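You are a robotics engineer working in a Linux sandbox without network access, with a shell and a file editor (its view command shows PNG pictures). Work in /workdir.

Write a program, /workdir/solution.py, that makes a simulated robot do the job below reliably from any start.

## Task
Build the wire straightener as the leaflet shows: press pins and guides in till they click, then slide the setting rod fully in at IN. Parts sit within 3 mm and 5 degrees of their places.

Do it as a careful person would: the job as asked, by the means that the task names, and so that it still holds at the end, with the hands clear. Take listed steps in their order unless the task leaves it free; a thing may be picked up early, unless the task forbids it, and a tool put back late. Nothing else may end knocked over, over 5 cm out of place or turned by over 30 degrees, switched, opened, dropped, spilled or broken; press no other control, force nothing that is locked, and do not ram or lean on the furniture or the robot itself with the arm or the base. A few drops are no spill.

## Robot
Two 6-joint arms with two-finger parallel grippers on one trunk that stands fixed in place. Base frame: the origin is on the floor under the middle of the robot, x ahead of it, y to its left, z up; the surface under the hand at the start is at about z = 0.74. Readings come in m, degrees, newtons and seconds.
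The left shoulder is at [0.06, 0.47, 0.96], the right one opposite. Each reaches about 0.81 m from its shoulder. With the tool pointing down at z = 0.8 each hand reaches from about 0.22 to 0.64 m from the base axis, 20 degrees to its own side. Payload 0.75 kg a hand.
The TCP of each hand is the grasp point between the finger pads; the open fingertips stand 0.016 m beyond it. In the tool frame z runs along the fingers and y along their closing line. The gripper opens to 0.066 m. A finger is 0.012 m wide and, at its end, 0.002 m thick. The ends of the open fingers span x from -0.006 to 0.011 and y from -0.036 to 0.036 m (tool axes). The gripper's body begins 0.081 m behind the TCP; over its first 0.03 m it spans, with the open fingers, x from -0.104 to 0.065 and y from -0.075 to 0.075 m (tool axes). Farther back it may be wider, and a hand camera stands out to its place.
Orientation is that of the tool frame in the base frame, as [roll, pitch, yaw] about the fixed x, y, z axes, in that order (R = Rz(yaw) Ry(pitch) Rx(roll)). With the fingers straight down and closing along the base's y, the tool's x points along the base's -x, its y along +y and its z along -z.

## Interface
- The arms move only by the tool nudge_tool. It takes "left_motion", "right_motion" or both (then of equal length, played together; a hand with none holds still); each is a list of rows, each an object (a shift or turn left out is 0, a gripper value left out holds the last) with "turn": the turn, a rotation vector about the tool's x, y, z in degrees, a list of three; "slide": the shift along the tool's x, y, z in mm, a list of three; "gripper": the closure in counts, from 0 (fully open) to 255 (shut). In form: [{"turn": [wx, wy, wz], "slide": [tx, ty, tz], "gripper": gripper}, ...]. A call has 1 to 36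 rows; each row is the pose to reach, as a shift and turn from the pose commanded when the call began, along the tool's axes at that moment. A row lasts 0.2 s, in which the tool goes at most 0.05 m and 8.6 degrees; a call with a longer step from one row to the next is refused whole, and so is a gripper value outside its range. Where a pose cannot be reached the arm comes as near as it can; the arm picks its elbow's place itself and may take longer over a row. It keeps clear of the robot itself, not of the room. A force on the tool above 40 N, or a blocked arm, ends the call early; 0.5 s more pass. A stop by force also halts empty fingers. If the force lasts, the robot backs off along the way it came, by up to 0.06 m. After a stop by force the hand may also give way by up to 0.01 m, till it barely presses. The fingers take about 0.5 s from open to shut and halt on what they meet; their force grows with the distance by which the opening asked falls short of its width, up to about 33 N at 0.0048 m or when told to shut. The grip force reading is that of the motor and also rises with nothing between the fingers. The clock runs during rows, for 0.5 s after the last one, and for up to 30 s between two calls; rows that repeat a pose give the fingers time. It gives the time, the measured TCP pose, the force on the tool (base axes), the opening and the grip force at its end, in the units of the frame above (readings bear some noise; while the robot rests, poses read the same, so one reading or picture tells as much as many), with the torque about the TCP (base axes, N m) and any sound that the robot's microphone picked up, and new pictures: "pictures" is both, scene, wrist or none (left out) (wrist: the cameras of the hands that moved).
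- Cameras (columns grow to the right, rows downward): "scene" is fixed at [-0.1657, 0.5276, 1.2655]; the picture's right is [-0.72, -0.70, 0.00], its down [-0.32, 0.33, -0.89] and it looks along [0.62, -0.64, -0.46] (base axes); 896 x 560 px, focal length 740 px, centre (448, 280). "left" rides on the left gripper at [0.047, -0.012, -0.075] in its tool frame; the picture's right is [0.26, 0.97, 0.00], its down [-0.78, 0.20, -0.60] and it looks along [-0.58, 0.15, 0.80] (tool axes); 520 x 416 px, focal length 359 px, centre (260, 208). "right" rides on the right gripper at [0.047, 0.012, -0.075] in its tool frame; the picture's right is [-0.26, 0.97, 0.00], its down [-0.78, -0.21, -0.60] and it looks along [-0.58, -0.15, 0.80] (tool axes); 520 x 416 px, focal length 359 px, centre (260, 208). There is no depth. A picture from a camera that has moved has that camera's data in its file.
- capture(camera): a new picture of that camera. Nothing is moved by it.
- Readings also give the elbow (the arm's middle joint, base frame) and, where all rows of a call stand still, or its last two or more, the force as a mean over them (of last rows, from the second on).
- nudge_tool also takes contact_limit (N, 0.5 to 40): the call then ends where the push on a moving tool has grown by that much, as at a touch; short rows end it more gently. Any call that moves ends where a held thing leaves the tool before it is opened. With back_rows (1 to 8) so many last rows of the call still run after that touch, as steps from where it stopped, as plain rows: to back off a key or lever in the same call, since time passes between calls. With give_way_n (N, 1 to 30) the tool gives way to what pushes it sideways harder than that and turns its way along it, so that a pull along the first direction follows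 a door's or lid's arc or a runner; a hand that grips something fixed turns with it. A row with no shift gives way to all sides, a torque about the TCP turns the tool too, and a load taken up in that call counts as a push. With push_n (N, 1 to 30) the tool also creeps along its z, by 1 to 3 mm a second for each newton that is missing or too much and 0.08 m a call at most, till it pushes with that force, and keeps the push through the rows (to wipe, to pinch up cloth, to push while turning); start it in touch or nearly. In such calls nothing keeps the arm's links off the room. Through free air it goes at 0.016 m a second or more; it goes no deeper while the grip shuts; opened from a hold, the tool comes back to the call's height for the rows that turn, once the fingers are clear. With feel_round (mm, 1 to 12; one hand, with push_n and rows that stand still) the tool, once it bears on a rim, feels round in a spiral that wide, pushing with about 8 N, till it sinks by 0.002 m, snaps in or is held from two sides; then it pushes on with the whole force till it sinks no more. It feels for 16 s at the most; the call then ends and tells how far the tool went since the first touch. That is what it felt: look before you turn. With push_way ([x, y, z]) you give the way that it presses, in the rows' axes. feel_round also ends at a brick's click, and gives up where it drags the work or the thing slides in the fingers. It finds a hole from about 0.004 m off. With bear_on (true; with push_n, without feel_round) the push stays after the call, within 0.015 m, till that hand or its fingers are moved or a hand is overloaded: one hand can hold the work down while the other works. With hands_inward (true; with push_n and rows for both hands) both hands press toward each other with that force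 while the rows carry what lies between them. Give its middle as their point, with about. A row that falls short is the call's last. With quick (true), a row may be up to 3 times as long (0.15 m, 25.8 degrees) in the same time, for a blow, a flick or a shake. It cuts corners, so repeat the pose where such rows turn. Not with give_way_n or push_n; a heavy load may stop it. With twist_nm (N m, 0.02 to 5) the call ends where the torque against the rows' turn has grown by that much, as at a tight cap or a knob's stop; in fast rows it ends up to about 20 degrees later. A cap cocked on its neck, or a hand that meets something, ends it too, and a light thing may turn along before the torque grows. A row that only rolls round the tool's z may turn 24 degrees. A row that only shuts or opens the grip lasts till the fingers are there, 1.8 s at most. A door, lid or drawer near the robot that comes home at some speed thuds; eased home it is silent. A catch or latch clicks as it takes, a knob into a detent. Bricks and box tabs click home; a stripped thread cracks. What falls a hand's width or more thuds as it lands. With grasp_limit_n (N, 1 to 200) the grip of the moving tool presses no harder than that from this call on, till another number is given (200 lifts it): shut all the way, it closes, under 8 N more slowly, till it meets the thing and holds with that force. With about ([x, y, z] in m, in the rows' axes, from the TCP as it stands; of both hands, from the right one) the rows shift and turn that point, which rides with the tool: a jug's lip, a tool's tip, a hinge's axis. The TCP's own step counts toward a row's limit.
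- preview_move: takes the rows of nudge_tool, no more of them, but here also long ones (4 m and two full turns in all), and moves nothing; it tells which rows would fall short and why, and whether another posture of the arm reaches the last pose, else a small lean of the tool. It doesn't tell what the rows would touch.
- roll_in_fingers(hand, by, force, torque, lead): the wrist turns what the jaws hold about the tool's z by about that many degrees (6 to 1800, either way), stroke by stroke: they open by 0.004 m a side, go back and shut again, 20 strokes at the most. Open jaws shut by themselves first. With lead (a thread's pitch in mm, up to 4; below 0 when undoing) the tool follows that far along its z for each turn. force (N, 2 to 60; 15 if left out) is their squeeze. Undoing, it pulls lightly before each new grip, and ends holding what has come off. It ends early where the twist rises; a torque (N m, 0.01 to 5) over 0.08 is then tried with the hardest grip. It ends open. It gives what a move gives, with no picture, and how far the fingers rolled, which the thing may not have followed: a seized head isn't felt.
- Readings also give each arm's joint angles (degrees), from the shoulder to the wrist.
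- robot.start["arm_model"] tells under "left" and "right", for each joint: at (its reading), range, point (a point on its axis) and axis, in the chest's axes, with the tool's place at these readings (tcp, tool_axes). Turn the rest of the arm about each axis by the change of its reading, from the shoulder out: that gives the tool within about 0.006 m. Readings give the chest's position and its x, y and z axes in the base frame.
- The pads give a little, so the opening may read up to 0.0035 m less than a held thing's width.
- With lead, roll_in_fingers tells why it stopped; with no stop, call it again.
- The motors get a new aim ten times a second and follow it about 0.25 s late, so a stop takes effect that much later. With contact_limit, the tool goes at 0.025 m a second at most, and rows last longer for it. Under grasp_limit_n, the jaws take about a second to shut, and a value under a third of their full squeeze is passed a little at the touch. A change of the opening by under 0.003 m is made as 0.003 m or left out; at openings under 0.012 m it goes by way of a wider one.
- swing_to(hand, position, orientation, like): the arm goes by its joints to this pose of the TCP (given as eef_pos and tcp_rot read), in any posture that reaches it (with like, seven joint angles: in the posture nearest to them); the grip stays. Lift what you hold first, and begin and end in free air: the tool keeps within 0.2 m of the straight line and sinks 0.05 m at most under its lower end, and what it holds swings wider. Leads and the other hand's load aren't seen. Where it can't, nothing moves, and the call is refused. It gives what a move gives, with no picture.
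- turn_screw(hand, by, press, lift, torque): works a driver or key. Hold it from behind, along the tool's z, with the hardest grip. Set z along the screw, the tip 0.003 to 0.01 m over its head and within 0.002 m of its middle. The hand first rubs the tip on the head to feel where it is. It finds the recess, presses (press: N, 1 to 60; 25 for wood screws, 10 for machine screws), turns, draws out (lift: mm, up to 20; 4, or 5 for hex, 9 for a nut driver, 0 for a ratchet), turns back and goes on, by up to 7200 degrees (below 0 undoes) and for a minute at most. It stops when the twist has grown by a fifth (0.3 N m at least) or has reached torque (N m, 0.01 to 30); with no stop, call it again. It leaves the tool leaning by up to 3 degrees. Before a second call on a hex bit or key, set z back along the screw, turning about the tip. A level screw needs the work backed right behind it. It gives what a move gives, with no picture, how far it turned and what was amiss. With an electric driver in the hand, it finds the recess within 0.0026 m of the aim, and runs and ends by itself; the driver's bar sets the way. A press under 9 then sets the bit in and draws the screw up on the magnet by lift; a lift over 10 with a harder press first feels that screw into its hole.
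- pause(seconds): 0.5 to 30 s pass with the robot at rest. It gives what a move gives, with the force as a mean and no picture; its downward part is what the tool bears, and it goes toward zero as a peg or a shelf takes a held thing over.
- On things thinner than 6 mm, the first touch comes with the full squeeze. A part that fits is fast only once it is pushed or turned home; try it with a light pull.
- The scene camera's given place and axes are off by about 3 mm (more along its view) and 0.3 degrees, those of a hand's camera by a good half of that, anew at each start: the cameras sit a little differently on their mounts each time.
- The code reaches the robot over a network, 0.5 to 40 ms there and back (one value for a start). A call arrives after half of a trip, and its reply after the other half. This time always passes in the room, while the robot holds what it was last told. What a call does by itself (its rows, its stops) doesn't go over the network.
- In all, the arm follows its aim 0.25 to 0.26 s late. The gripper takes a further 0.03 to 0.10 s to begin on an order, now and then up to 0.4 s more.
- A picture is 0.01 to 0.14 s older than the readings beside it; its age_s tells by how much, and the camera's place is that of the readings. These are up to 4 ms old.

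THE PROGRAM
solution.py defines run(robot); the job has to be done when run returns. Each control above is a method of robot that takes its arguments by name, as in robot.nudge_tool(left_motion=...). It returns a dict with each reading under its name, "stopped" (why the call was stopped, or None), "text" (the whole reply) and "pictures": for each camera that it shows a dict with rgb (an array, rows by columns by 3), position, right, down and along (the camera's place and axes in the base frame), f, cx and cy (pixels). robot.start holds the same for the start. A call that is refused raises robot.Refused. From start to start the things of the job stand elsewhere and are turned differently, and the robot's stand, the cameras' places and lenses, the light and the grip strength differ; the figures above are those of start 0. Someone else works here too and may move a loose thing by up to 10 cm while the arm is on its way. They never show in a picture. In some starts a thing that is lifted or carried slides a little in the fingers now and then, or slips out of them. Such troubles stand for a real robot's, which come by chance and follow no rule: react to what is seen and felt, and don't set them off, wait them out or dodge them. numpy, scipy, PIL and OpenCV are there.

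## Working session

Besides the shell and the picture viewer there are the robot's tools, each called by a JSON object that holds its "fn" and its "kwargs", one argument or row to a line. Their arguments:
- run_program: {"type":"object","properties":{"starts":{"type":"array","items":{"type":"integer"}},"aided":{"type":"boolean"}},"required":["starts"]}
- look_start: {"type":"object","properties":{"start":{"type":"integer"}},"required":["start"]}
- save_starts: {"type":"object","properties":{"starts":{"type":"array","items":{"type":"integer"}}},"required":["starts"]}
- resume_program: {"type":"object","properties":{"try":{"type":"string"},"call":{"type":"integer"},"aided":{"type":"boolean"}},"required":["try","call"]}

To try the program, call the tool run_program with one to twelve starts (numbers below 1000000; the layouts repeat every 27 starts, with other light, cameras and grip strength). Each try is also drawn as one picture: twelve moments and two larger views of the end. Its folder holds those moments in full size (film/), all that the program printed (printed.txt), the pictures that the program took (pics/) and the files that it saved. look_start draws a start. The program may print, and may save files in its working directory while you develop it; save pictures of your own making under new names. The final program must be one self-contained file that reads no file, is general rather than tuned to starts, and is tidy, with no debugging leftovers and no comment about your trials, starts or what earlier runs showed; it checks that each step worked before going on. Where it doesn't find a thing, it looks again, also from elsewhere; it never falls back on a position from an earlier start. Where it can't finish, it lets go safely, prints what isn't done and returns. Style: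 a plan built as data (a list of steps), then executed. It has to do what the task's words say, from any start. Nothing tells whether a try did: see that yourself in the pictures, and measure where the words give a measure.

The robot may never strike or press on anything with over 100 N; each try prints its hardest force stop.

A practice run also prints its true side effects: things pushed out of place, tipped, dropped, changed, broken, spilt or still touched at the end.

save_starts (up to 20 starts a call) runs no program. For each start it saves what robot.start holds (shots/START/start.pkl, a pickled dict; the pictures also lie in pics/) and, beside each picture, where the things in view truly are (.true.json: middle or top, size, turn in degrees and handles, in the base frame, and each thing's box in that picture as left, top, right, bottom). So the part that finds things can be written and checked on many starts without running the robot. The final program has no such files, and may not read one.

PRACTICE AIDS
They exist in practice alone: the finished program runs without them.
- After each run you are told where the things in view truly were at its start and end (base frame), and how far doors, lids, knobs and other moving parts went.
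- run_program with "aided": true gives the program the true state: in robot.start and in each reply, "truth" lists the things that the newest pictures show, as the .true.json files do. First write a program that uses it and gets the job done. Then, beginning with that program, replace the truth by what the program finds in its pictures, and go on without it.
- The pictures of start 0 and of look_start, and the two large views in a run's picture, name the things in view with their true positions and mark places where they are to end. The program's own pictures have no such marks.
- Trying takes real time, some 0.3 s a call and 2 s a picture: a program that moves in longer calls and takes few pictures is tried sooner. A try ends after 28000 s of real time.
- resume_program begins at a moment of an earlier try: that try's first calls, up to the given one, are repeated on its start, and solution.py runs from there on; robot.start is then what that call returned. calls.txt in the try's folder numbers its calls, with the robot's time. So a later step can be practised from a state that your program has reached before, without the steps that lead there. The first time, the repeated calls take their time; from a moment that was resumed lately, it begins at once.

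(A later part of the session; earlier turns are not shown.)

```bash
cd /workdir; ls; ls src dev; wc -l src/*; cat dev/sol_whole.py dev/build.py dev/harness.py
```

```text
dbg
dev
mont.py
pics
rect.py
runs
shots
solution.py
src
start0
dev:
__pycache__
an1.py
an2.py
an3.py
an4.py
build.py
c1.py
cal0.py
cal1.py
cal2.py
ds.py
f1.py
f2.py
f3.py
f4.py
f5.py
f6.py
g1.py
harness.py
k1.py
k2.py
k3.py
k4.py
k5.py
k6.py
k7.py
kin.py
lg.sh
lib.py
m1.py
m2.py
m3.py
m4.py
m5.py
m6.py
m7.py
m8.py
mkcal.py
mp.py
o1
o2
ov.py
p1.py
p2.py
p3.py
rig.py
s1.py
sol_whole.py
t1.py
t1b.py
tab.py
v1.py
v2.py
v3.py
v4.py
v5.py
x0.py

src:
a_geometry.py
b_arm.py
c_view.py
d_calib.py
e_models.py
f_motion.py
g_survey.py
h_find.py
i_grips.py
k_eyes.py
m_work.py
z_run.py
   212 src/a_geometry.py
   176 src/b_arm.py
   207 src/c_view.py
   108 src/d_calib.py
   269 src/e_models.py
   178 src/f_motion.py
    48 src/g_survey.py
   235 src/h_find.py
   262 src/i_grips.py
   120 src/k_eyes.py
   219 src/m_work.py
    51 src/z_run.py
  2085 total
import sys; sys.path.insert(0,'/workdir/dev')
import harness
def run(robot):
    L=harness.load(); st=harness.attach(L,robot); b=st.b
    def job():
        b.survey()
        for seat in L.seats(b.scene.bed.pose): b.fill(seat)
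    harness.guarded(st,job)
import glob,sys
def source(final=False):
    s=''.join(open(f).read() for f in sorted(glob.glob('/workdir/src/*.py'))).rstrip()+'\n'
    return ''.join(l for l in s.splitlines(True) if not(final and l.rstrip().endswith('#DBG')))
if __name__=='__main__':
    open('/workdir/dev/lib.py','w').write(source())
    if 'final' in sys.argv: open('/workdir/solution.py','w').write(source(True))
"""Development wrapper: logs, overlays and state dumps."""
import sys,pickle,time,traceback,os,types,shutil
def load():
    lib=types.ModuleType('lib'); sys.modules['lib']=lib; src=open('/workdir/dev/lib.py').read(); open('lib.py','w').write(src); exec(compile(src,os.path.abspath('lib.py'),'exec'),lib.__dict__); return lib
def attach(L,robot,cls=None):
    np,cv2=L.np,L.cv2; f=open('log.txt','w'); calls=[]; n=[0]; os.makedirs('ov',exist_ok=True); st=types.SimpleNamespace(b=None,calls=calls,f=f)
    L.LOG.append(lambda *a:print(*(('%.2f'%x if isinstance(x,float) else x) for x in a),file=f,flush=True))
    def show(tag,view,model,pose,others):
        e=L.sighted(model,pose,view,others); uv,nn=view.normals(*L.posed(pose,e)); 
        if len(e): off,cl=view.edge_search(uv,nn,1.5)
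        else: off=cl=np.zeros(0)
        n[0]+=1; pickle.dump((tag,cv2.imencode('.jpg',view.rgb[...,::-1],[1,95])[1],uv,(cl>.25)&(abs(off)<1),view.project(L.place_of(pose)[None])[0]),open('ov/%04d.pkl'%n[0],'wb')); print('      #%d c%d'%(n[0],st.count),file=f)
    L.SHOW.append(show); st.count=0
    note=L.Rig.note; play=L.Rig.play
    def play2(self,arm,commands,opening=None,picture=False,**o):
        q0=arm.joints.copy()
        try: return play(self,arm,commands,opening,picture,**o)
        finally:
            r=self.reply; J=arm.jacobian(arm.joints); F=np.array(r[arm.hand+'_ft_force']); T=np.array(r[arm.hand+'_ft_torque'])
            calls.append((arm.hand,sys._getframe(1).f_code.co_name,sys._getframe(2).f_code.co_name,q0,np.array(commands)[-3:],arm.joints.copy(),J[:3].T@F*np.degrees(.001)+J[3:].T@T,F,bool(st.b and st.b.carried)))
    def note2(self,reply):
        st.count+=1
        for l in reply.get('text','').split('\n'):
            if l.startswith('heard') : print('      [%s]'%l,file=f)
        if reply.get('stopped'): print('      [STOPPED %s]'%reply['stopped'],file=f)
        return note(self,reply)
    L.Rig.play=play2; L.Rig.note=note2
    b=st.b=(cls or L.Builder)(robot); keep=[]; mb=b.map_bench
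    def m(views):
        mb(views); dump(L,b,views,'map.pkl'); L.log('MAP missing',[b.scene.missing(m) for m in L.KIT],'bed',b.scene.bed.place,L.heading(b.scene.bed.pose[:3,0]))
    b.map_bench=m
    return st
def dump(L,e,views,name):
    cv2=L.cv2; s={k:v for k,v in e.rig.robot.start.items() if k!='truth'}
    pickle.dump(dict(start=s,errors=[a.errors for a in e.arms],tints=[e.tints.get(a) for a in e.arms+[None]],things=[(t.model.name,t.pose) for t in e.scene.things()],fitted=[(k.model.name,k.pose) for k in e.scene.fitted],
      commands=[a.command for a in e.arms],scene_pose=e.calibration.scene_pose() if e.calibration else None,
      views=[(None if v.arm is None else e.arms.index(v.arm),v.joints,v.pose,cv2.imencode('.png',v.rgb)[1],v.focal,v.centre,[(b.corners,b.planes) for b in v.blockers]) for v in views]),open(name,'wb'))
def guarded(st,fn):
    try: fn()
    except Exception: print(traceback.format_exc(),file=st.f,flush=True)
    finally:
        pickle.dump(st.calls,open('calls.pkl','wb')); print('END cpu %.0f sim %.0f calls %d'%(time.process_time(),st.b.rig.reply['time_s'],st.count),file=st.f,flush=True)
```

```bash
cd /workdir; cat src/a_geometry.py src/b_arm.py
```

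```text
"""Builds the wire straightener: bushes, rollers, axle pins, wire guides, setting rod.

The robot first calibrates its arms and cameras on the marks of the two kit trays and
maps the bench.  It then works through a list of steps.  Every step looks at its part,
plans a grip that suits both ends of the move (with a stop on the bench or a change of
hands where none does), measures the part in the fingers, sets it in and checks it.

Lengths are in mm and angles in degrees; poses are 4 x 4 matrices in the base frame.
"""
from dataclasses import dataclass, field
from functools import cache, cached_property
from itertools import islice, pairwise, product

import cv2
import numpy as np
from scipy.spatial import ConvexHull
from scipy.spatial.transform import Rotation

cv2.setNumThreads(1)
LOG = []; np.set_printoptions(linewidth=200, suppress=True, precision=1)  #DBG
def log(*a): [f(*a) for f in LOG]  #DBG
SHOW = []  #DBG
def show(*a): [f(*a) for f in SHOW]  #DBG

X, Y, Z = 0, 1, 2
UP = np.array([0.0, 0.0, 1.0])
BENCH = 740.0


class Setback(Exception):
    """A move did not go as planned; the step has to look again and start over."""


class Missing(Setback):
    """A part is not where it was thought to be: the place, and pictures of it."""


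# ------------------------------------------------------------------ geometry

def turn(axis, angle):
    """Rotations about one coordinate axis."""
    angle = np.radians(angle)
    pose = np.tile(np.eye(4), np.shape(angle) + (1, 1))
    i, j = (axis + 1) % 3, (axis + 2) % 3
    pose[..., i, i] = pose[..., j, j] = np.cos(angle)
    pose[..., j, i] = np.sin(angle)
    pose[..., i, j] = -np.sin(angle)
    return pose


def shift(x=0.0, y=0.0, z=0.0):
    """Translations."""
    offset = np.stack(np.broadcast_arrays(x, y, z), -1)
    pose = np.tile(np.eye(4), offset.shape[:-1] + (1, 1))
    pose[..., :3, 3] = offset
    return pose


def twist(motion):
    """Poses from a shift and a rotation vector, six numbers each."""
    motion = np.asarray(motion, float)
    pose = shift(motion[..., 0], motion[..., 1], motion[..., 2])
    turns = Rotation.from_rotvec(motion[..., 3:].reshape(-1, 3), degrees=True)
    pose[..., :3, :3] = turns.as_matrix().reshape(motion.shape[:-1] + (3, 3))
    return pose


def untwist(pose):
    """The six numbers of poses."""
    turns = Rotation.from_matrix(pose[..., :3, :3].reshape(-1, 3, 3)).as_rotvec(degrees=True)
    return np.concatenate([pose[..., :3, 3], turns.reshape(pose.shape[:-2] + (3,))], -1)


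def invert(pose):
    result = np.zeros_like(pose)
    result[..., :3, :3] = np.swapaxes(pose[..., :3, :3], -1, -2)
    result[..., :3, 3:] = -result[..., :3, :3] @ pose[..., :3, 3:]
    result[..., 3, 3] = 1.0
    return result


def carry(pose, points):
    """Points of a frame, seen from outside it."""
    return points @ np.swapaxes(pose[..., :3, :3], -1, -2) + pose[..., None, :3, 3]


def place_of(pose):
    return pose[..., :3, 3]


def moved(pose, offset):
    """Poses shifted along the base axes."""
    offset = np.asarray(offset, float)
    return shift(offset[..., 0], offset[..., 1], offset[..., 2]) @ pose


def flat_pose(x, y, z, yaw):
    return shift(x, y, z) @ turn(Z, yaw)


def heading(vector):
    return np.degrees(np.arctan2(vector[..., 1], vector[..., 0]))


def length(vector):
    return np.sqrt(np.einsum("...i,...i", vector, vector))


def unit(vector):
    return vector / (length(vector)[..., None] + 1e-12)


def angle_between(a, b):
    return np.degrees(np.arccos(np.clip((unit(a) * unit(b)).sum(-1), -1, 1)))


def wrapped(angle):
    return (angle + 180.0) % 360.0 - 180.0


def combinations(*ranges):
    """Every combination of the values, as one flat array per range."""
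    return [grid.ravel() for grid in np.meshgrid(*ranges, indexing="ij")]


class Solid:
    """A convex body, for tests of clearance and of sight."""

    def __init__(self, corners, planes=None):
        self.corners = np.asarray(corners, float)
        if planes is None:
            planes = np.unique(ConvexHull(self.corners).equations.round(5), axis=0)
        self.planes = planes
        self.centre = self.corners.mean(0)
        self.radius = length(self.corners - self.centre).max()

    def at(self, pose):
        return Solid(carry(pose, self.corners), self.planes @ invert(pose))

    def distance(self, points):
        """How far points lie outside; never more than the true distance."""
        heights = self.planes[:, :3] @ points.reshape(-1, 3).T
        heights += self.planes[:, 3:]
        return heights.max(0).reshape(points.shape[:-1])

    def hides(self, eye, points, grow=0.0):
        """Which points the body hides from the eye."""
        start = points @ self.planes[:, :3].T + self.planes[:, 3] - grow
        rate = (eye - points) @ self.planes[:, :3].T
        crossing = -start / np.where(abs(rate) < 1e-9, 1e-9, rate)
        enter = np.where(rate < -1e-9, crossing, 0.0).max(-1)
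        leave = np.where(rate < -1e-9, 1.0, crossing).min(-1)
        return np.maximum(enter, 0.0) < np.minimum(leave, 1.0)


def box(xs, ys, zs):
    return Solid(np.stack(combinations(xs, ys, zs), -1))


def drum(radius, zs, sides=16):
    angle, z = combinations(np.arange(sides) * 2 * np.pi / sides, zs)
    return Solid(np.stack([radius * np.cos(angle), radius * np.sin(angle), z], -1))


class Shape:
    """Solids that move together, with points on their surface."""

    def __init__(self, points, solids):
        self.points, self.solids = points, solids
        self.centre = (points.min(0) + points.max(0)) / 2
        self.radius = length(points - self.centre).max()

    def gaps(self, poses, obstacles, enough=20.0):
        """The least gap to the obstacles at each pose; exact only between zero and `enough`."""
        gaps = np.full(len(poses), 1.0) * enough
        if not len(poses):
            return gaps
        middles = carry(poses, self.centre[None])[:, 0]
        middle = middles.mean(0)
        reach = length(middles - middle).max() + self.radius + gaps.max()
        for obstacle in obstacles:
            if obstacle.distance(middle) < reach:
                near = np.flatnonzero((obstacle.distance(middles) < self.radius + gaps) & (gaps > -3))
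                points = (poses[near, :3, :3].reshape(-1, 3) @ self.points.T).reshape(len(near), 3, len(self.points))
                gap = obstacle.distance(np.moveaxis(points + poses[near, :3, 3:], 2, 0)).min(0)
                close = (gap < gaps[near] + 8) & (gap > -3)
                if obstacle.radius < 100 and close.any():
                    corners = carry(invert(poses[near[close]]), obstacle.corners)
                    for solid in self.solids:
                        gap[close] = np.minimum(gap[close], solid.distance(corners).min(-1))
                gaps[near] = np.minimum(gaps[near], gap)
        return gaps


def solve(residuals, spread, start=None, tolerance=0.5, rounds=4):
    """Robust least squares about zero with the given prior spreads.

    `residuals` maps rows of unknowns to rows of residuals in pixels.
    Returns the unknowns, their covariance and the last residuals.
    """
    spread = np.asarray(spread, float)
    x = np.zeros(len(spread)) if start is None else np.array(start, float)
    probes = np.vstack([np.zeros(len(x)), 0.01 * np.eye(len(x))])
    for _ in range(rounds):
        values = residuals(x + probes)
        now, slopes = values[0], (values[1:] - values[0]) / 0.01
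        weights = 1.0 / (tolerance ** 2 + now ** 2)
        information = (slopes * weights) @ slopes.T + np.diag(spread ** -2)
        step = np.linalg.solve(information, slopes @ (weights * now) + x / spread ** 2)
        x -= step
    return x, np.linalg.inv(information), now - step @ slopes


# ------------------------------------------------------------------ the arms

OPEN = 66.0
JOINT_RANGE = np.array([[-60, 110], [-60, 68], [24, 150], [-125, 125], [14, 118], [-170, 170]])
ERROR_SPREAD = np.array([0.6, 0.8, 0.8, 2.5, 2.5, 2.5,       # joint zeros
                         5.0, 5.0, 5.0, 0.5, 0.5, 0.5,       # the arm's foot
                         1.6, 1.6, 1.6, 0.25, 0.25, 0.25])   # the camera's mount
BENCH_MIDDLE = shift(480.0, 0.0, BENCH)

# Sections of a finger from its tip back: z, lowest and highest x, inner and outer y.
FINGER = np.array([[16, -2, 8.5, 0, 2.5], [0, -7, 11.5, 0.5, 9], [-35, -22, 19, 2.5, 25],
                   [-50, -31, 28, 3, 29], [-76, -31, 28, 3, 29]])


def finger_piece(side, zs):
    """A stretch of one finger of the shut hand."""
    x0, x1, y0, y1 = (np.interp(np.negative(zs), -FINGER[:, 0], FINGER[:, k]) for k in range(1, 5))
    points = np.array([np.stack([x, side * y, zs], -1)
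                       for x, y in ((x0, y0), (x1, y0), (x0, y1), (x1, y1), ((x0 + x1) / 2, y1))])
    return Shape(points.reshape(-1, 3), [Solid(points[:4, [0, len(zs) // 2, -1]].reshape(-1, 3))])


FINGERS = {side: [finger_piece(side, zs) for zs in ((16, 12, 8, 4, 0, -6, -13), (-13, -22, -35, -50, -62, -76))]
           for side in (1, -1)}


def read_pose(reply, hand):
    pose = shift(*(1000.0 * np.array(reply[hand + "_eef_pos"])))
    pose[:3, :3] = Rotation.from_euler("xyz", reply[hand + "_tcp_rot"], degrees=True).as_matrix()
    return pose


def given_camera(picture):
    pose = shift(*(1000.0 * np.array(picture["position"])))
    axes = np.stack([picture["right"], picture["down"], picture["along"]], -1)
    pose[:3, :3] = Rotation.from_matrix(axes).as_matrix()
    return pose


def lattice(xs, ys, zs):
    return np.stack(combinations(xs, ys, zs), -1).astype(float)


class Arm:
    """Kinematics and shape of one arm, with the errors that calibration finds."""

    def __init__(self, hand, start):
        self.hand = hand
        self.sign = 1 if hand == "right" else -1
        model = start["arm_model"][hand]
        points = 1000.0 * np.array(model["point"])
        self.shoulder = points[1] + 1000.0 * np.array(start["chest position"])
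        upper = points[3] - points[1]
        self.upper = length(upper)
        self.crook = angle_between(upper, UP) - model["at"][1]
        self.fore = length(points[5] - points[3])
        self.reach = length(1000.0 * np.array(model["tcp"]) - points[5])
        self.mount = invert(read_pose(start, hand)) @ given_camera(start["pictures"][hand])
        self.errors = np.zeros(18)
        near, far = sorted([-2 * self.sign, 30 * self.sign])
        self.body = [box((-35, 26), (-76, 76), (-112, -74)),
                     Solid([[x, y, z] for y in (near, far) for x, z in
                            ((20, -82), (20, -90), (51, -71), (65, -84), (50, -98))]),
                     Solid([[x, y, z] for y in (-25, 25) for x, z in
                            ((-35, -105), (-35, -130), (-94, -87), (-110, -116), (-70, -137))]),
                     box((-42, 25), (-25, 25), (-200, -112))]
        self.body_shape = Shape(np.vstack([lattice((-35, 26), np.linspace(-76, 76, 9), (-74, -112)),
                                           lattice((-94, -65), (-25, -8, 8, 25), (-87,)),
                                           lattice((51,), np.linspace(near, far, 3), (-71,)),
                                           *[solid.corners for solid in self.body[1:3]]]), self.body[:3])
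        self.joints = np.zeros(6)
        self.command = np.zeros(6)
        self.opening = OPEN

    def frames(self, q):
        """Frames of the upper arm, the forearm and the tool for joint angles."""
        waist = shift(*self.shoulder) @ turn(Z, self.sign * q[..., 0])
        upper = waist @ turn(Y, q[..., 1] + self.crook)
        fore = upper @ shift(z=self.upper) @ turn(Y, q[..., 2] - self.crook)
        wrist = fore @ shift(z=self.fore) @ turn(Z, self.sign * q[..., 3]) @ turn(Y, q[..., 4])
        return upper, fore, wrist @ turn(Z, self.sign * q[..., 5]) @ shift(z=self.reach)

    def nominal(self, q):
        """The tool pose that the robot reads at these joint angles."""
        return self.frames(q)[2]

    def nominal_joints(self, pose):
        """Joint angles for poses as the robot reads them; NaN where out of reach."""
        wrist = place_of(pose) - self.reach * pose[..., :3, Z] - self.shoulder
        cosine = ((wrist ** 2).sum(-1) - self.upper ** 2 - self.fore ** 2) / (2 * self.upper * self.fore)
        bend = np.arccos(np.where(abs(cosine) <= 1, cosine, np.nan))
        lean = np.degrees(np.arctan2(length(wrist[..., :2]), wrist[..., 2])
                          - np.arctan2(self.fore * np.sin(bend), self.upper + self.fore * cosine))
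        bend = np.degrees(bend)
        rest = invert(turn(Z, heading(wrist)) @ turn(Y, lean + bend)) @ pose
        return np.stack([self.sign * heading(wrist), lean - self.crook, bend + self.crook,
                         self.sign * heading(rest[..., :3, Z]),
                         np.degrees(np.arccos(np.clip(rest[..., 2, 2], -1, 1))),
                         self.sign * np.degrees(np.arctan2(rest[..., 2, 1], -rest[..., 2, 0]))], -1)

    @staticmethod
    def foot(errors):
        return BENCH_MIDDLE @ twist(errors[..., 6:12]) @ invert(BENCH_MIDDLE)

    def tool(self, q=None, errors=None):
        """Where the tool truly is at these readings."""
        q = self.joints if q is None else q
        errors = self.errors if errors is None else errors
        return self.foot(errors) @ self.nominal(q + errors[..., :6])

    def camera(self, q=None, errors=None):
        errors = self.errors if errors is None else errors
        return self.tool(q, errors) @ self.lens(errors)

    def lens(self, errors=None):
        """The camera's pose in the tool frame."""
        return self.mount @ twist((self.errors if errors is None else errors)[..., 12:])

    def joints_for(self, pose):
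        """Readings at which the tool truly has these poses."""
        return self.nominal_joints(invert(self.foot(self.errors)) @ pose) - self.errors[:6]

    @staticmethod
    def leeway(q):
        """Degrees left to the nearest end of the working range; negative beyond it."""
        room = np.minimum(q - JOINT_RANGE[:, 0], JOINT_RANGE[:, 1] - q).min(-1)
        return np.nan_to_num(room, nan=-99.0)

    def jacobian(self, q):  #DBG
        """Tool motion (mm and degrees, base axes) per degree of each joint."""  #DBG
        poses = self.tool(q + 0.01 * np.vstack([np.zeros(6), np.eye(6)]))  #DBG
        turns = untwist(poses[1:] @ invert(poses[0]))[:, 3:]  #DBG
        return np.hstack([place_of(poses[1:]) - place_of(poses[0]), turns]).T / 0.01  #DBG
  #DBG
    def point(self, point):
        """Where a point of the tool frame is now."""
        return carry(self.tool(), point[None])[0]

    def speeds(self, point):
        """How far each joint moves a point of the tool frame per degree."""
        places = carry(self.tool(self.joints + 0.01 * np.vstack([np.zeros(6), np.eye(6)])), point[None])[:, 0]
        return (places[1:] - places[0]).T / 0.01

    def fingers(self, opening):
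        """The fingers as solids in the tool frame."""
        return [solid.at(shift(y=side * opening / 2))
                for side, pieces in FINGERS.items() for piece in pieces for solid in piece.solids]

    def gaps(self, poses, opening, obstacles, enough=20.0):
        """The least gap between the hand and the obstacles at each tool pose."""
        gaps = enough
        for side, pieces in FINGERS.items():
            for piece in pieces:
                gaps = piece.gaps(poses @ shift(y=side * opening / 2), obstacles, gaps)
        return self.body_shape.gaps(poses, obstacles, gaps + 4.0) - 4.0

    def can_take(self, q, leeway=0.0):
        """Which postures lie within the joints' ranges and keep the hand off the forearm."""
        fine = self.leeway(q) >= leeway
        _, fore, tool = self.frames(q[fine])
        corners = carry(invert(fore) @ tool, self.body[2].corners)
        fine[fine] = ((length(corners[..., :2]) > 50) | (corners[..., Z] > self.fore + 20)).all(-1)
        return fine

    def solids(self, q=None):
        """The whole arm as solids in the base frame."""
        q = self.joints if q is None else q
        upper, fore, _ = self.frames(q + self.errors[:6])
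        tool = self.tool(q)
        return ([solid.at(tool) for solid in self.fingers(self.opening) + self.body]
                + [LINK.at(upper), LINK.at(fore)])


LINK = box((-45, 45), (-45, 45), (-30, 335))
```

```bash
cd /workdir; cat src/f_motion.py src/m_work.py
```

```text
# ------------------------------------------------------------------ motion

REST = np.array([0.0, 1.0, 0.35, 0.0, 0.1, 0.0])       # a joint rests this far past its command
DRAG = np.array([0.13, 0.8, 0.35, 0.22, 0.22, 0.25])   # and trails by this much when it moves
STIFFNESS = np.array([1.5, 4.7, 5.0, 0.175, 2.0, 0.18])    # N m per degree
ROW_SHIFT, ROW_TURN, CALL_ROWS = 48.0, 8.3, 36


def strides(poses):
    """The share of the longest allowed row that each step between poses takes."""
    steps = untwist(invert(poses[:-1]) @ poses[1:])
    return np.maximum(length(steps[:, :3]) / ROW_SHIFT, length(steps[:, 3:]) / ROW_TURN)


def resampled(path, places):
    """Postures at fractional places along a list of postures."""
    return np.stack([np.interp(places, np.arange(len(path)), column) for column in np.transpose(path)], -1)


def densely(path, count=12):
    return resampled(path, np.linspace(0, len(path) - 1, count * (len(path) - 1) + 1))


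class Rig:
    """The robot's controls, driven by joint angles with their sag and friction allowed for."""

    def __init__(self, robot):
        self.robot = robot
        self.arms = [Arm(hand, robot.start) for hand in ("left", "right")]
        self.clicks = 0
        self.note(robot.start)

    def note(self, reply):
        self.reply = reply
        self.clicks += "snap" in reply.get("text", "")
        for arm in self.arms:
            arm.joints = arm.nominal_joints(read_pose(reply, arm.hand))
            arm.opening = 1000.0 * reply[arm.hand + "_gripper_width"]
        return reply

    def swing(self, arm, q):
        """Goes through free air to a posture, which also makes the command known again."""
        arm.command = q - REST
        pose = arm.nominal(arm.command)
        angles = Rotation.from_matrix(pose[:3, :3]).as_euler("xyz", degrees=True)
        self.note(self.robot.swing_to(
            hand=arm.hand, position=(place_of(pose) / 1000.0).tolist(), orientation=angles.tolist(),
            like=np.insert(arm.command, 2, 0.0).tolist()))

    def play(self, arm, commands, opening=None, picture=False, **options):
        """Sends joint commands, one to a row."""
        for first in range(0, len(commands), CALL_ROWS):
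            chunk = commands[first:first + CALL_ROWS]
            steps = untwist(invert(arm.nominal(arm.command)) @ arm.nominal(chunk))
            rows = [{"slide": step[:3].tolist(), "turn": step[3:].tolist()} for step in steps]
            if opening is not None:
                for row in rows:
                    row["gripper"] = int(round(255 * np.clip(1 - opening / OPEN, 0, 1)))
            last = first + CALL_ROWS >= len(commands)
            reply = self.note(self.robot.nudge_tool(
                pictures="wrist" if picture and last else "none", **{arm.hand + "_motion": rows}, **options))
            arm.command = chunk[-1].copy()
            if reply["stopped"]:
                raise Setback(reply["stopped"])
        return reply

    def steer(self, arm, commands, pace=1.0, rests=0, **options):
        """Plays a way of joint commands, starting and ending gently."""
        way = densely(np.vstack([arm.command, commands]), 8)
        along = np.concatenate([[0], np.cumsum(strides(arm.nominal(way)) + 1e-6)])
        count = int(np.ceil(along[-1] / (0.95 * pace) + 0.8))
        speeds = np.minimum(1.0, 0.6 * np.minimum(np.arange(count) + 1, count - np.arange(count)))
        places = np.interp(np.cumsum(speeds) / speeds.sum() * along[-1], along, np.arange(len(way)))
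        return self.play(arm, resampled(way, np.append(places, [len(way)] * rests)), **options)

    def follow(self, arm, path, trim=0.0, **options):
        """Moves along a list of postures."""
        way = densely(np.vstack([arm.joints, path]), 4)
        direction = np.clip(np.diff(way, axis=0) * 4 / 0.3, -1, 1)
        return self.steer(arm, way[1:] - REST + DRAG * direction + trim, **options)

    def glide(self, arm, pose, pace=0.3, **options):
        """Moves the tool along a straight line."""
        start = arm.tool()
        path = arm.joints_for(start @ twist(np.linspace(0.25, 1, 4)[:, None] * untwist(invert(start) @ pose)))
        if np.isnan(path).any():
            raise Setback("out of reach")
        return self.follow(arm, path, pace=pace, **options)

    def track(self, arm, poses, pace=0.15):
        """Glides from pose to pose, making up on each leg for what the last one missed."""
        trim = np.zeros(6)
        for pose in poses:
            self.glide(arm, pose, pace, trim=trim)
            trim = np.clip(trim + 0.6 * (arm.joints_for(pose) - arm.joints), -0.5, 0.5)
            log('    track', (invert(pose) @ arm.tool() @ shift(3, 0, 10))[:3, 3] - [3, 0, 10])  #DBG

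    def creep(self, arm, change):
        """Turns joints by small angles, first taking up the play that their friction leaves."""
        lag, edge = arm.joints - arm.command - REST, -DRAG * np.sign(change)
        step = np.where(lag * edge > 0, change, change + lag - 0.7 * edge)
        self.steer(arm, arm.command + np.where(change == 0, 0.0, step))

    def settle(self, arm, pose, point, tolerance, rounds=4):
        """Corrects till a point of the tool is within a tolerance of its goal; gives the miss in tool axes."""
        for left in range(rounds, -1, -1):
            miss = carry(invert(pose), arm.point(point)[None])[0] - point
            log('    settle', miss)  #DBG
            if not left or (abs(miss) < tolerance).all() or length(miss) > 9.0:
                return miss
            change = arm.joints_for(pose) - arm.joints
            self.creep(arm, change * (abs(change) * np.maximum(length(arm.speeds(point).T), 0.5) > 0.4))

    def aim(self, arm, pose, point, tolerance=0.45):
        """Brings a point of the tool just over its goal, onto the arc along which the shoulder lowers it."""
        for _ in range(10):
            speeds = arm.speeds(point)
            arc = speeds[:, 1] / speeds[Z, 1]
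            miss = carry(pose, point[None])[0] - arm.point(point)
            level, aside = (speeds - np.outer(arc, speeds[Z]))[:2], (miss - arc * miss[Z])[:2]
            askew = length(untwist(pose @ invert(arm.tool()))[3:])
            log('    aim', aside, '%.1f %.1f' % (miss[Z], askew))  #DBG
            change = np.zeros(6)
            if length(aside) > 2.5 or askew > 1.5 or not -6.0 < miss[Z] < -1.2:
                change = arm.joints_for(pose) - arm.joints
                change[1] += 3.5 / speeds[Z, 1]
            elif length(aside) > tolerance:
                effort = np.array([3, 0, 3, 1, 1])
                pair = min(([3, 4], [0, 4], [2, 3], [0, 2]),
                           key=lambda pair: length(np.linalg.lstsq(level[:, pair], aside)[0] * effort[pair]))
                change[pair] = np.linalg.lstsq(level[:, pair], aside)[0]
            else:
                return
            self.creep(arm, change * (abs(change) * np.maximum(length(speeds.T), 1.0) > 0.25))

    def sink(self, arm, point, height):
        """Lowers a point of the tool by the shoulder alone, till it is down to a height or bears lightly."""
        command = arm.joints - REST
        command[1] = max(command[1], arm.command[1])
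        for _ in range(12):
            self.play(arm, command + np.outer([0.11, 0.22], np.eye(6)[1]))
            command = arm.command
            log('    sink %.1f lag %.2f' % (arm.point(point)[Z] - height, command[1] + REST[1] - DRAG[1] - arm.joints[1]), self.reply[arm.hand + '_ft_force'])  #DBG
            if arm.point(point)[Z] < height:
                return True
            if command[1] + REST[1] - DRAG[1] - arm.joints[1] > 0.3:
                break
        return False

    def push(self, arm, pose, point, force, **options):
        """Presses with a point of the tool, which is held up at about the given pose."""
        torques = arm.speeds(point).T @ force * np.degrees(0.001)
        return self.steer(arm, arm.joints_for(pose) - REST + torques / STIFFNESS, pace=0.2, **options)

    def hold(self, arm, rows=1, **options):
        return self.play(arm, np.tile(arm.command, (rows, 1)), **options)

    def grip(self, arm, opening):
        """Opens or shuts the fingers and waits for them."""
        if abs(arm.opening - opening) > 1.5:
            self.hold(arm, opening=opening)

    def hand_view(self, arm, reply=None):
        """The picture of a hand's camera, from a reply or taken anew."""
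        reply = reply or self.robot.capture(camera=arm.hand)
        return self.framed(View(reply["pictures"][arm.hand], arm.camera(), arm))

    def scene_view(self, pose, reply=None):
        reply = reply or self.robot.capture(camera="scene")
        return self.framed(View(reply["pictures"]["scene"], pose))

    def framed(self, view):
        for arm in self.arms:
            solids = arm.solids()
            view.blockers += solids[:4] if arm is view.arm else solids
        return view


# ------------------------------------------------------------------ handling parts

IN_HAND = ((1, 0.6, 1, 0.7, 3, 0.7), (4, 0.8, 4, 1.5, 14, 1.5))   # spreads of a part that sits still, or has slid
NUDGES = ((0, 0), (0, 0), (1.2, 0), (-1.2, 0), (0, 1.2), (0, -1.2), (2, 1), (-2, -1))


def squared(approach, held):
    """Where a part ends up in the fingers: as nominal along and about the closing line, else where it lay."""
    offset = untwist(invert(approach) @ invert(held) @ shift(*PAD))
    return shift(offset[0], 0.0, offset[2]) @ turn(Y, offset[4]) @ shift(*-PAD) @ held


def lowest_point(model, pose):
    """The middle of a part's underside, in the part's frame."""
    points = model.shape.points
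    heights = carry(pose, points)[:, Z]
    return points[heights < heights.min() + 0.5].mean(0)


class Handler(Explorer):
    """Picks parts up, puts them down, and sets them into the bed."""

    def __init__(self, robot):
        super().__init__(robot)
        self.carried = None   # the part in hand, with its pose in the tool frame

    def load(self):
        return Shape(carry(self.carried.pose, self.carried.model.shape.points), self.carried.solids)

    def opening_for(self, arm, tool, width, *without):
        """The opening that leaves as much room outside the fingers as between them and the part."""
        obstacles = self.scene.near(place_of(tool), 150.0, *without)
        extras = np.arange(4.0, 17.0, 2.0)
        gaps = [arm.gaps(moved(tool, 3.0 * UP)[None], width + extra, obstacles)[0] for extra in extras]
        return width + extras[np.argmax(np.minimum(extras / 2, gaps) + 0.01 * extras)]

    def refit(self, thing, view, draws=400):
        """Corrects a loose part's pose from a close picture; tells whether it was there."""
        others = self.scene.near(thing.place, 120.0, thing)
        found = fit_part(thing.model, thing.pose, [view], (2, 2, 0.6, 1.5, 1.5, 4), others, draws=draws)
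        log('  refit', thing.model.name, place_of(found.pose) - thing.place, '%.2f %d' % (found.support, found.count))  #DBG
        show('refit', view, thing.model, found.pose, others)  #DBG
        if found.support > thing.model.support - 0.05:
            thing.pose = found.pose
        return thing.pose is found.pose

    def pick(self, move):
        arm, thing = move.arm, move.thing
        self.park(self.other(arm))
        tool = thing.pose @ move.approach
        askew = abs((move.approach @ move.held)[Y, Y]) < 0.99
        self.rig.grip(arm, min(OPEN, move.width + 24.0))
        view = self.look(arm, self.travel(arm, self.standoff(arm, tool, thing), picture=True, rests=1))
        before = thing.pose
        if not self.refit(thing, view):
            self.scene.loose.remove(thing)
            raise Missing(thing.place, view)
        if angle_between(before[:3, Z], thing.pose[:3, Z]) > 25:
            raise Setback("the %s lies otherwise than thought" % thing.model.name)
        tool = thing.pose @ move.approach
        opening = self.opening_for(arm, tool, move.width + 4.0 * askew, thing)
        self.rig.grip(arm, opening)
        self.rig.track(arm, tool @ shift(z=np.array([-24.0, -12.0, 0.0])))
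        miss = self.rig.settle(arm, tool, PAD, np.array([1.5, 0.25 * (opening - move.width), 1.5]))
        self.rig.grip(arm, 0.0)
        log('  gripped %.1f of %.1f from %.1f' % (arm.opening, move.width, opening), miss)  #DBG
        if not -3.0 < arm.opening - move.width < 1.0 or length(miss) > 4.5:
            self.let_go(arm, opening)
            raise Setback("the fingers missed the %s" % thing.model.name)
        self.scene.loose.remove(thing)
        self.carried = Thing(thing.model, squared(move.approach @ invert(tool) @ arm.tool(), move.held))
        self.gauge(arm, self.look(arm, self.rig.glide(arm, moved(arm.tool(), LIFT * UP), picture=True, rests=1)))

    def standoff(self, arm, tool, *without):
        """A posture a little way back from a tool pose, from where its camera sees the place."""
        poses = moved(tool @ shift(z=np.array([-40.0, -32.0, -25.0, -10.0])), np.outer([0, 8, 14, 28], UP))
        q = arm.joints_for(poses)
        room = np.minimum(arm.gaps(poses, arm.opening, self.obstacles(arm)), 6.0)
        return q[np.argmax(np.where(arm.can_take(q), room, NO) - 0.5 * np.arange(len(q)))]

    def let_go(self, arm, opening, **options):
        """Opens the fingers and draws them back and up."""
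        self.rig.steer(arm, arm.joints - REST + 0.3 * DRAG * np.eye(6)[1])
        self.rig.grip(arm, opening)
        tool = arm.tool()
        self.rig.glide(arm, moved(tool @ shift(z=-8.0), 8.0 * UP), 0.15)
        self.carried = None
        return self.rig.follow(arm, self.standoff(arm, moved(tool, 10.0 * UP))[None], pace=0.3, rests=1, **options)

    def gauge(self, arm, view):
        """Measures how the part sits in the fingers."""
        if arm.opening < 5.0:
            place, self.carried = arm.point(PAD), None
            raise Missing(place, view)
        part, tool = self.carried, arm.tool()
        found = fit(part.model, tool @ part.pose, [view], IN_HAND[0], axes=tool, draws=400)
        if found.support < 0.65:
            found = max(found, fit(part.model, tool @ part.pose, [view], IN_HAND[1], axes=tool, draws=1500),
                        key=lambda found: found.merit)
        log('  gauge', untwist(shift(*-PAD) @ invert(tool) @ found.pose @ invert(part.pose) @ shift(*PAD)), '%.2f %d' % (found.support, found.count))  #DBG
        show('gauge', view, part.model, found.pose, ())  #DBG
        if found.support > 0.45:
            part.pose = invert(tool) @ found.pose

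    def delivery(self, arm, goal, width, lift):
        """The best of the poses like the goal in which the hand can leave its part there; None if there is none."""
        goals = goal @ GRIPS[self.carried.model].symmetries
        tools = goals @ invert(self.carried.pose)
        worth = rate(arm, tools, width, self.scene.near(place_of(goal), 200.0), lift)
        return goals[worth.argmax()] if worth.max() > NO else None

    def put_down(self, move):
        arm, model = move.arm, self.carried.model
        goal = self.delivery(arm, move.goal, move.width, LIFT)
        if goal is None:
            raise Setback("the %s has slid in the fingers" % model.name)
        above = arm.joints_for(moved(goal @ invert(self.carried.pose), LIFT * UP))
        self.gauge(arm, self.look(arm, self.travel(arm, above, self.load(), picture=True, rests=1)))
        tool = goal @ invert(self.carried.pose)
        self.rig.track(arm, moved(tool, np.outer([14, 3], UP)))
        under = carry(self.carried.pose, lowest_point(model, goal)[None])[0]
        self.rig.sink(arm, under, carry(tool, under[None])[0, Z] - 2.0)
        thing = Thing(model, moved(goal, (arm.point(under) - carry(tool, under[None])[0]) * [1, 1, 0]))
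        opening = self.opening_for(arm, arm.tool(), move.width)
        self.scene.loose.append(thing)
        view = self.look(arm, self.let_go(arm, opening, picture=True))
        if not self.refit(thing, view):
            self.scene.loose.remove(thing)
            raise Missing(thing.place, view)

    def sight_bed(self, view, hidden=(), spread=(1.5, 1.5, 1.0, 0.3, 0.3, 0.5)):
        """The bed's pose as this camera sees it now, or None."""
        scene = self.scene
        whole = Assembly([Thing(BED, np.eye(4))] + [Thing(seat.model, pose) for seat, pose in scene.fitted.items()])
        others = [solid for thing in scene.loose + scene.trays + [scene.stand] for solid in thing.solids]
        found = fit(whole, scene.bed.pose, [view], spread, others + list(hidden), draws=400)
        log('  bed', untwist(invert(scene.bed.pose) @ found.pose), '%.2f %d' % (found.support, found.count))  #DBG
        show('bed', view, whole, found.pose, others + list(hidden))  #DBG
        return found.pose if found.support > 0.45 else None

    def sight_both(self, arm, reply=None):
        """Measures the part in hand and gives the bed's pose, from one picture."""
        view = self.look(arm, reply)
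        self.gauge(arm, view)
        bed = self.sight_bed(view, [solid.at(arm.tool()) for solid in self.carried.solids])
        if bed is None:
            raise Setback("the bed is not where it was")
        return bed

    def set_in(self, move, seat):
        """Lowers the part in hand into its seat and lets go."""
        arm, model = move.arm, seat.model
        goal = self.delivery(arm, move.goal @ shift(z=seat.short), move.width, seat.depth + 20.0)
        if goal is None:
            raise Setback("the %s has slid in the fingers" % model.name)
        mouth = shift(z=seat.depth - seat.short) @ invert(self.scene.bed.pose) @ goal
        foot = lowest_point(model, mouth)
        above = moved(self.scene.bed.pose @ mouth @ invert(self.carried.pose), 18.0 * UP)
        bed = self.sight_both(arm, self.travel(arm, arm.joints_for(above), self.load(), picture=True, rests=1))
        for nudge in NUDGES:
            self.rig.glide(arm, moved(bed @ mouth @ invert(self.carried.pose), 4.0 * UP), 0.15)
            bed = self.sight_both(arm)
            point = carry(self.carried.pose, foot[None])[0]
            tool = bed @ mouth @ invert(self.carried.pose)
            ahead = unit(tool[:3, X] * [-1, -1, 0])
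            tool = moved(tool, nudge[0] * ahead + nudge[1] * np.cross(UP, ahead))
            self.rig.aim(arm, tool, point)
            entered = self.rig.sink(arm, point, carry(tool, point[None])[0, Z] - 2.6)
            log('  LANDED', model.name, nudge, entered, arm.point(point) - carry(tool, point[None])[0], 'tilt %.0f' % angle_between(tool[:3, Z], -UP))  #DBG
            bed = self.sight_both(arm)
            offset = carry(invert(bed), arm.point(carry(self.carried.pose, foot[None])[0])[None])[0]
            offset -= carry(mouth, foot[None])[0]
            log('  SEEN', (bed[:3, :3] @ offset))  #DBG
            if entered and length(offset[:2]) < 2.0:
                break
            self.rig.glide(arm, moved(arm.tool(), 9.0 * UP), 0.15)
        else:
            raise Setback("the %s does not go in" % model.name)
        left = seat.depth - seat.short + offset[Z]
        if left > 1.5:
            self.rig.track(arm, moved(arm.tool(), np.outer(np.linspace(0, -left, 2 + int(left / 8))[1:], UP)), 0.08)
        log('  down', arm.point(point) - carry(tool, point[None])[0], self.rig.reply[arm.hand + '_ft_force'])  #DBG
        view = self.look(arm, self.let_go(arm, self.opening_for(arm, arm.tool(), move.width), picture=True))
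        return view

    def height_in(self, seat, view, expected):
        """How far above its place a part stands in its seat; None if it is not in it."""
        bed = self.sight_bed(view, Thing(seat.model, self.scene.bed.pose @ seat.pose).solids)
        if bed is None:
            raise Setback("the bed is not where it was")
        others = [solid.at(bed @ invert(self.scene.bed.pose)) for solid in self.scene.near(place_of(bed), 120.0)]
        found = fit_part(seat.model, bed @ seat.pose @ shift(z=expected), [view],
                         (0.4, 0.4, 1.0 + expected, 1, 1, 1), others, draws=500)
        offset = untwist(invert(bed @ seat.pose) @ found.pose)
        log('  CHECK', seat.model.name, offset, '%.2f %d' % (found.support, found.count))  #DBG
        show('check', view, seat.model, found.pose, others)  #DBG
        fine = found.support > 0.45 and length(offset[:2]) < 1.8 and length(offset[3:5]) < 5.0
        return (offset[Z] if fine else None), bed

    def press(self, arm, seat, bed, height):
        """Presses a pin or a guide home with the shut fingertips; tells whether it clicked."""
        clicks = self.rig.clicks
        self.rig.grip(arm, 0.0)
        tip = FINGERTIP[carry(arm.tool(), FINGERTIP)[:, Z].argmin()]
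        top = place_of(bed @ seat.pose) + (seat.model.shape.points[:, Z].max() + height) * UP
        tool = moved(arm.tool(), top - arm.point(tip))
        self.rig.track(arm, moved(tool, np.outer([14, 4], UP)))
        self.rig.aim(arm, tool, tip, 1.2)
        self.rig.sink(arm, tip, top[Z] - height - 3.0)
        for force in (5, 9, 13, 17, 21, 26, 32, 36):
            self.rig.push(arm, moved(tool, (arm.point(tip) - top) * UP), tip, -force * UP)
            miss = arm.point(tip) - top
            log('    press', force, miss, self.rig.reply[arm.hand + '_ft_force'], self.rig.clicks - clicks)  #DBG
            if self.rig.clicks > clicks or length(miss[:2]) > 5.0:
                break
        self.rig.push(arm, arm.tool(), tip, 0.0 * UP)
        return self.rig.glide(arm, moved(arm.tool() @ shift(z=-12.0), 22.0 * UP), opening=40.0, picture=True, rests=3)
```

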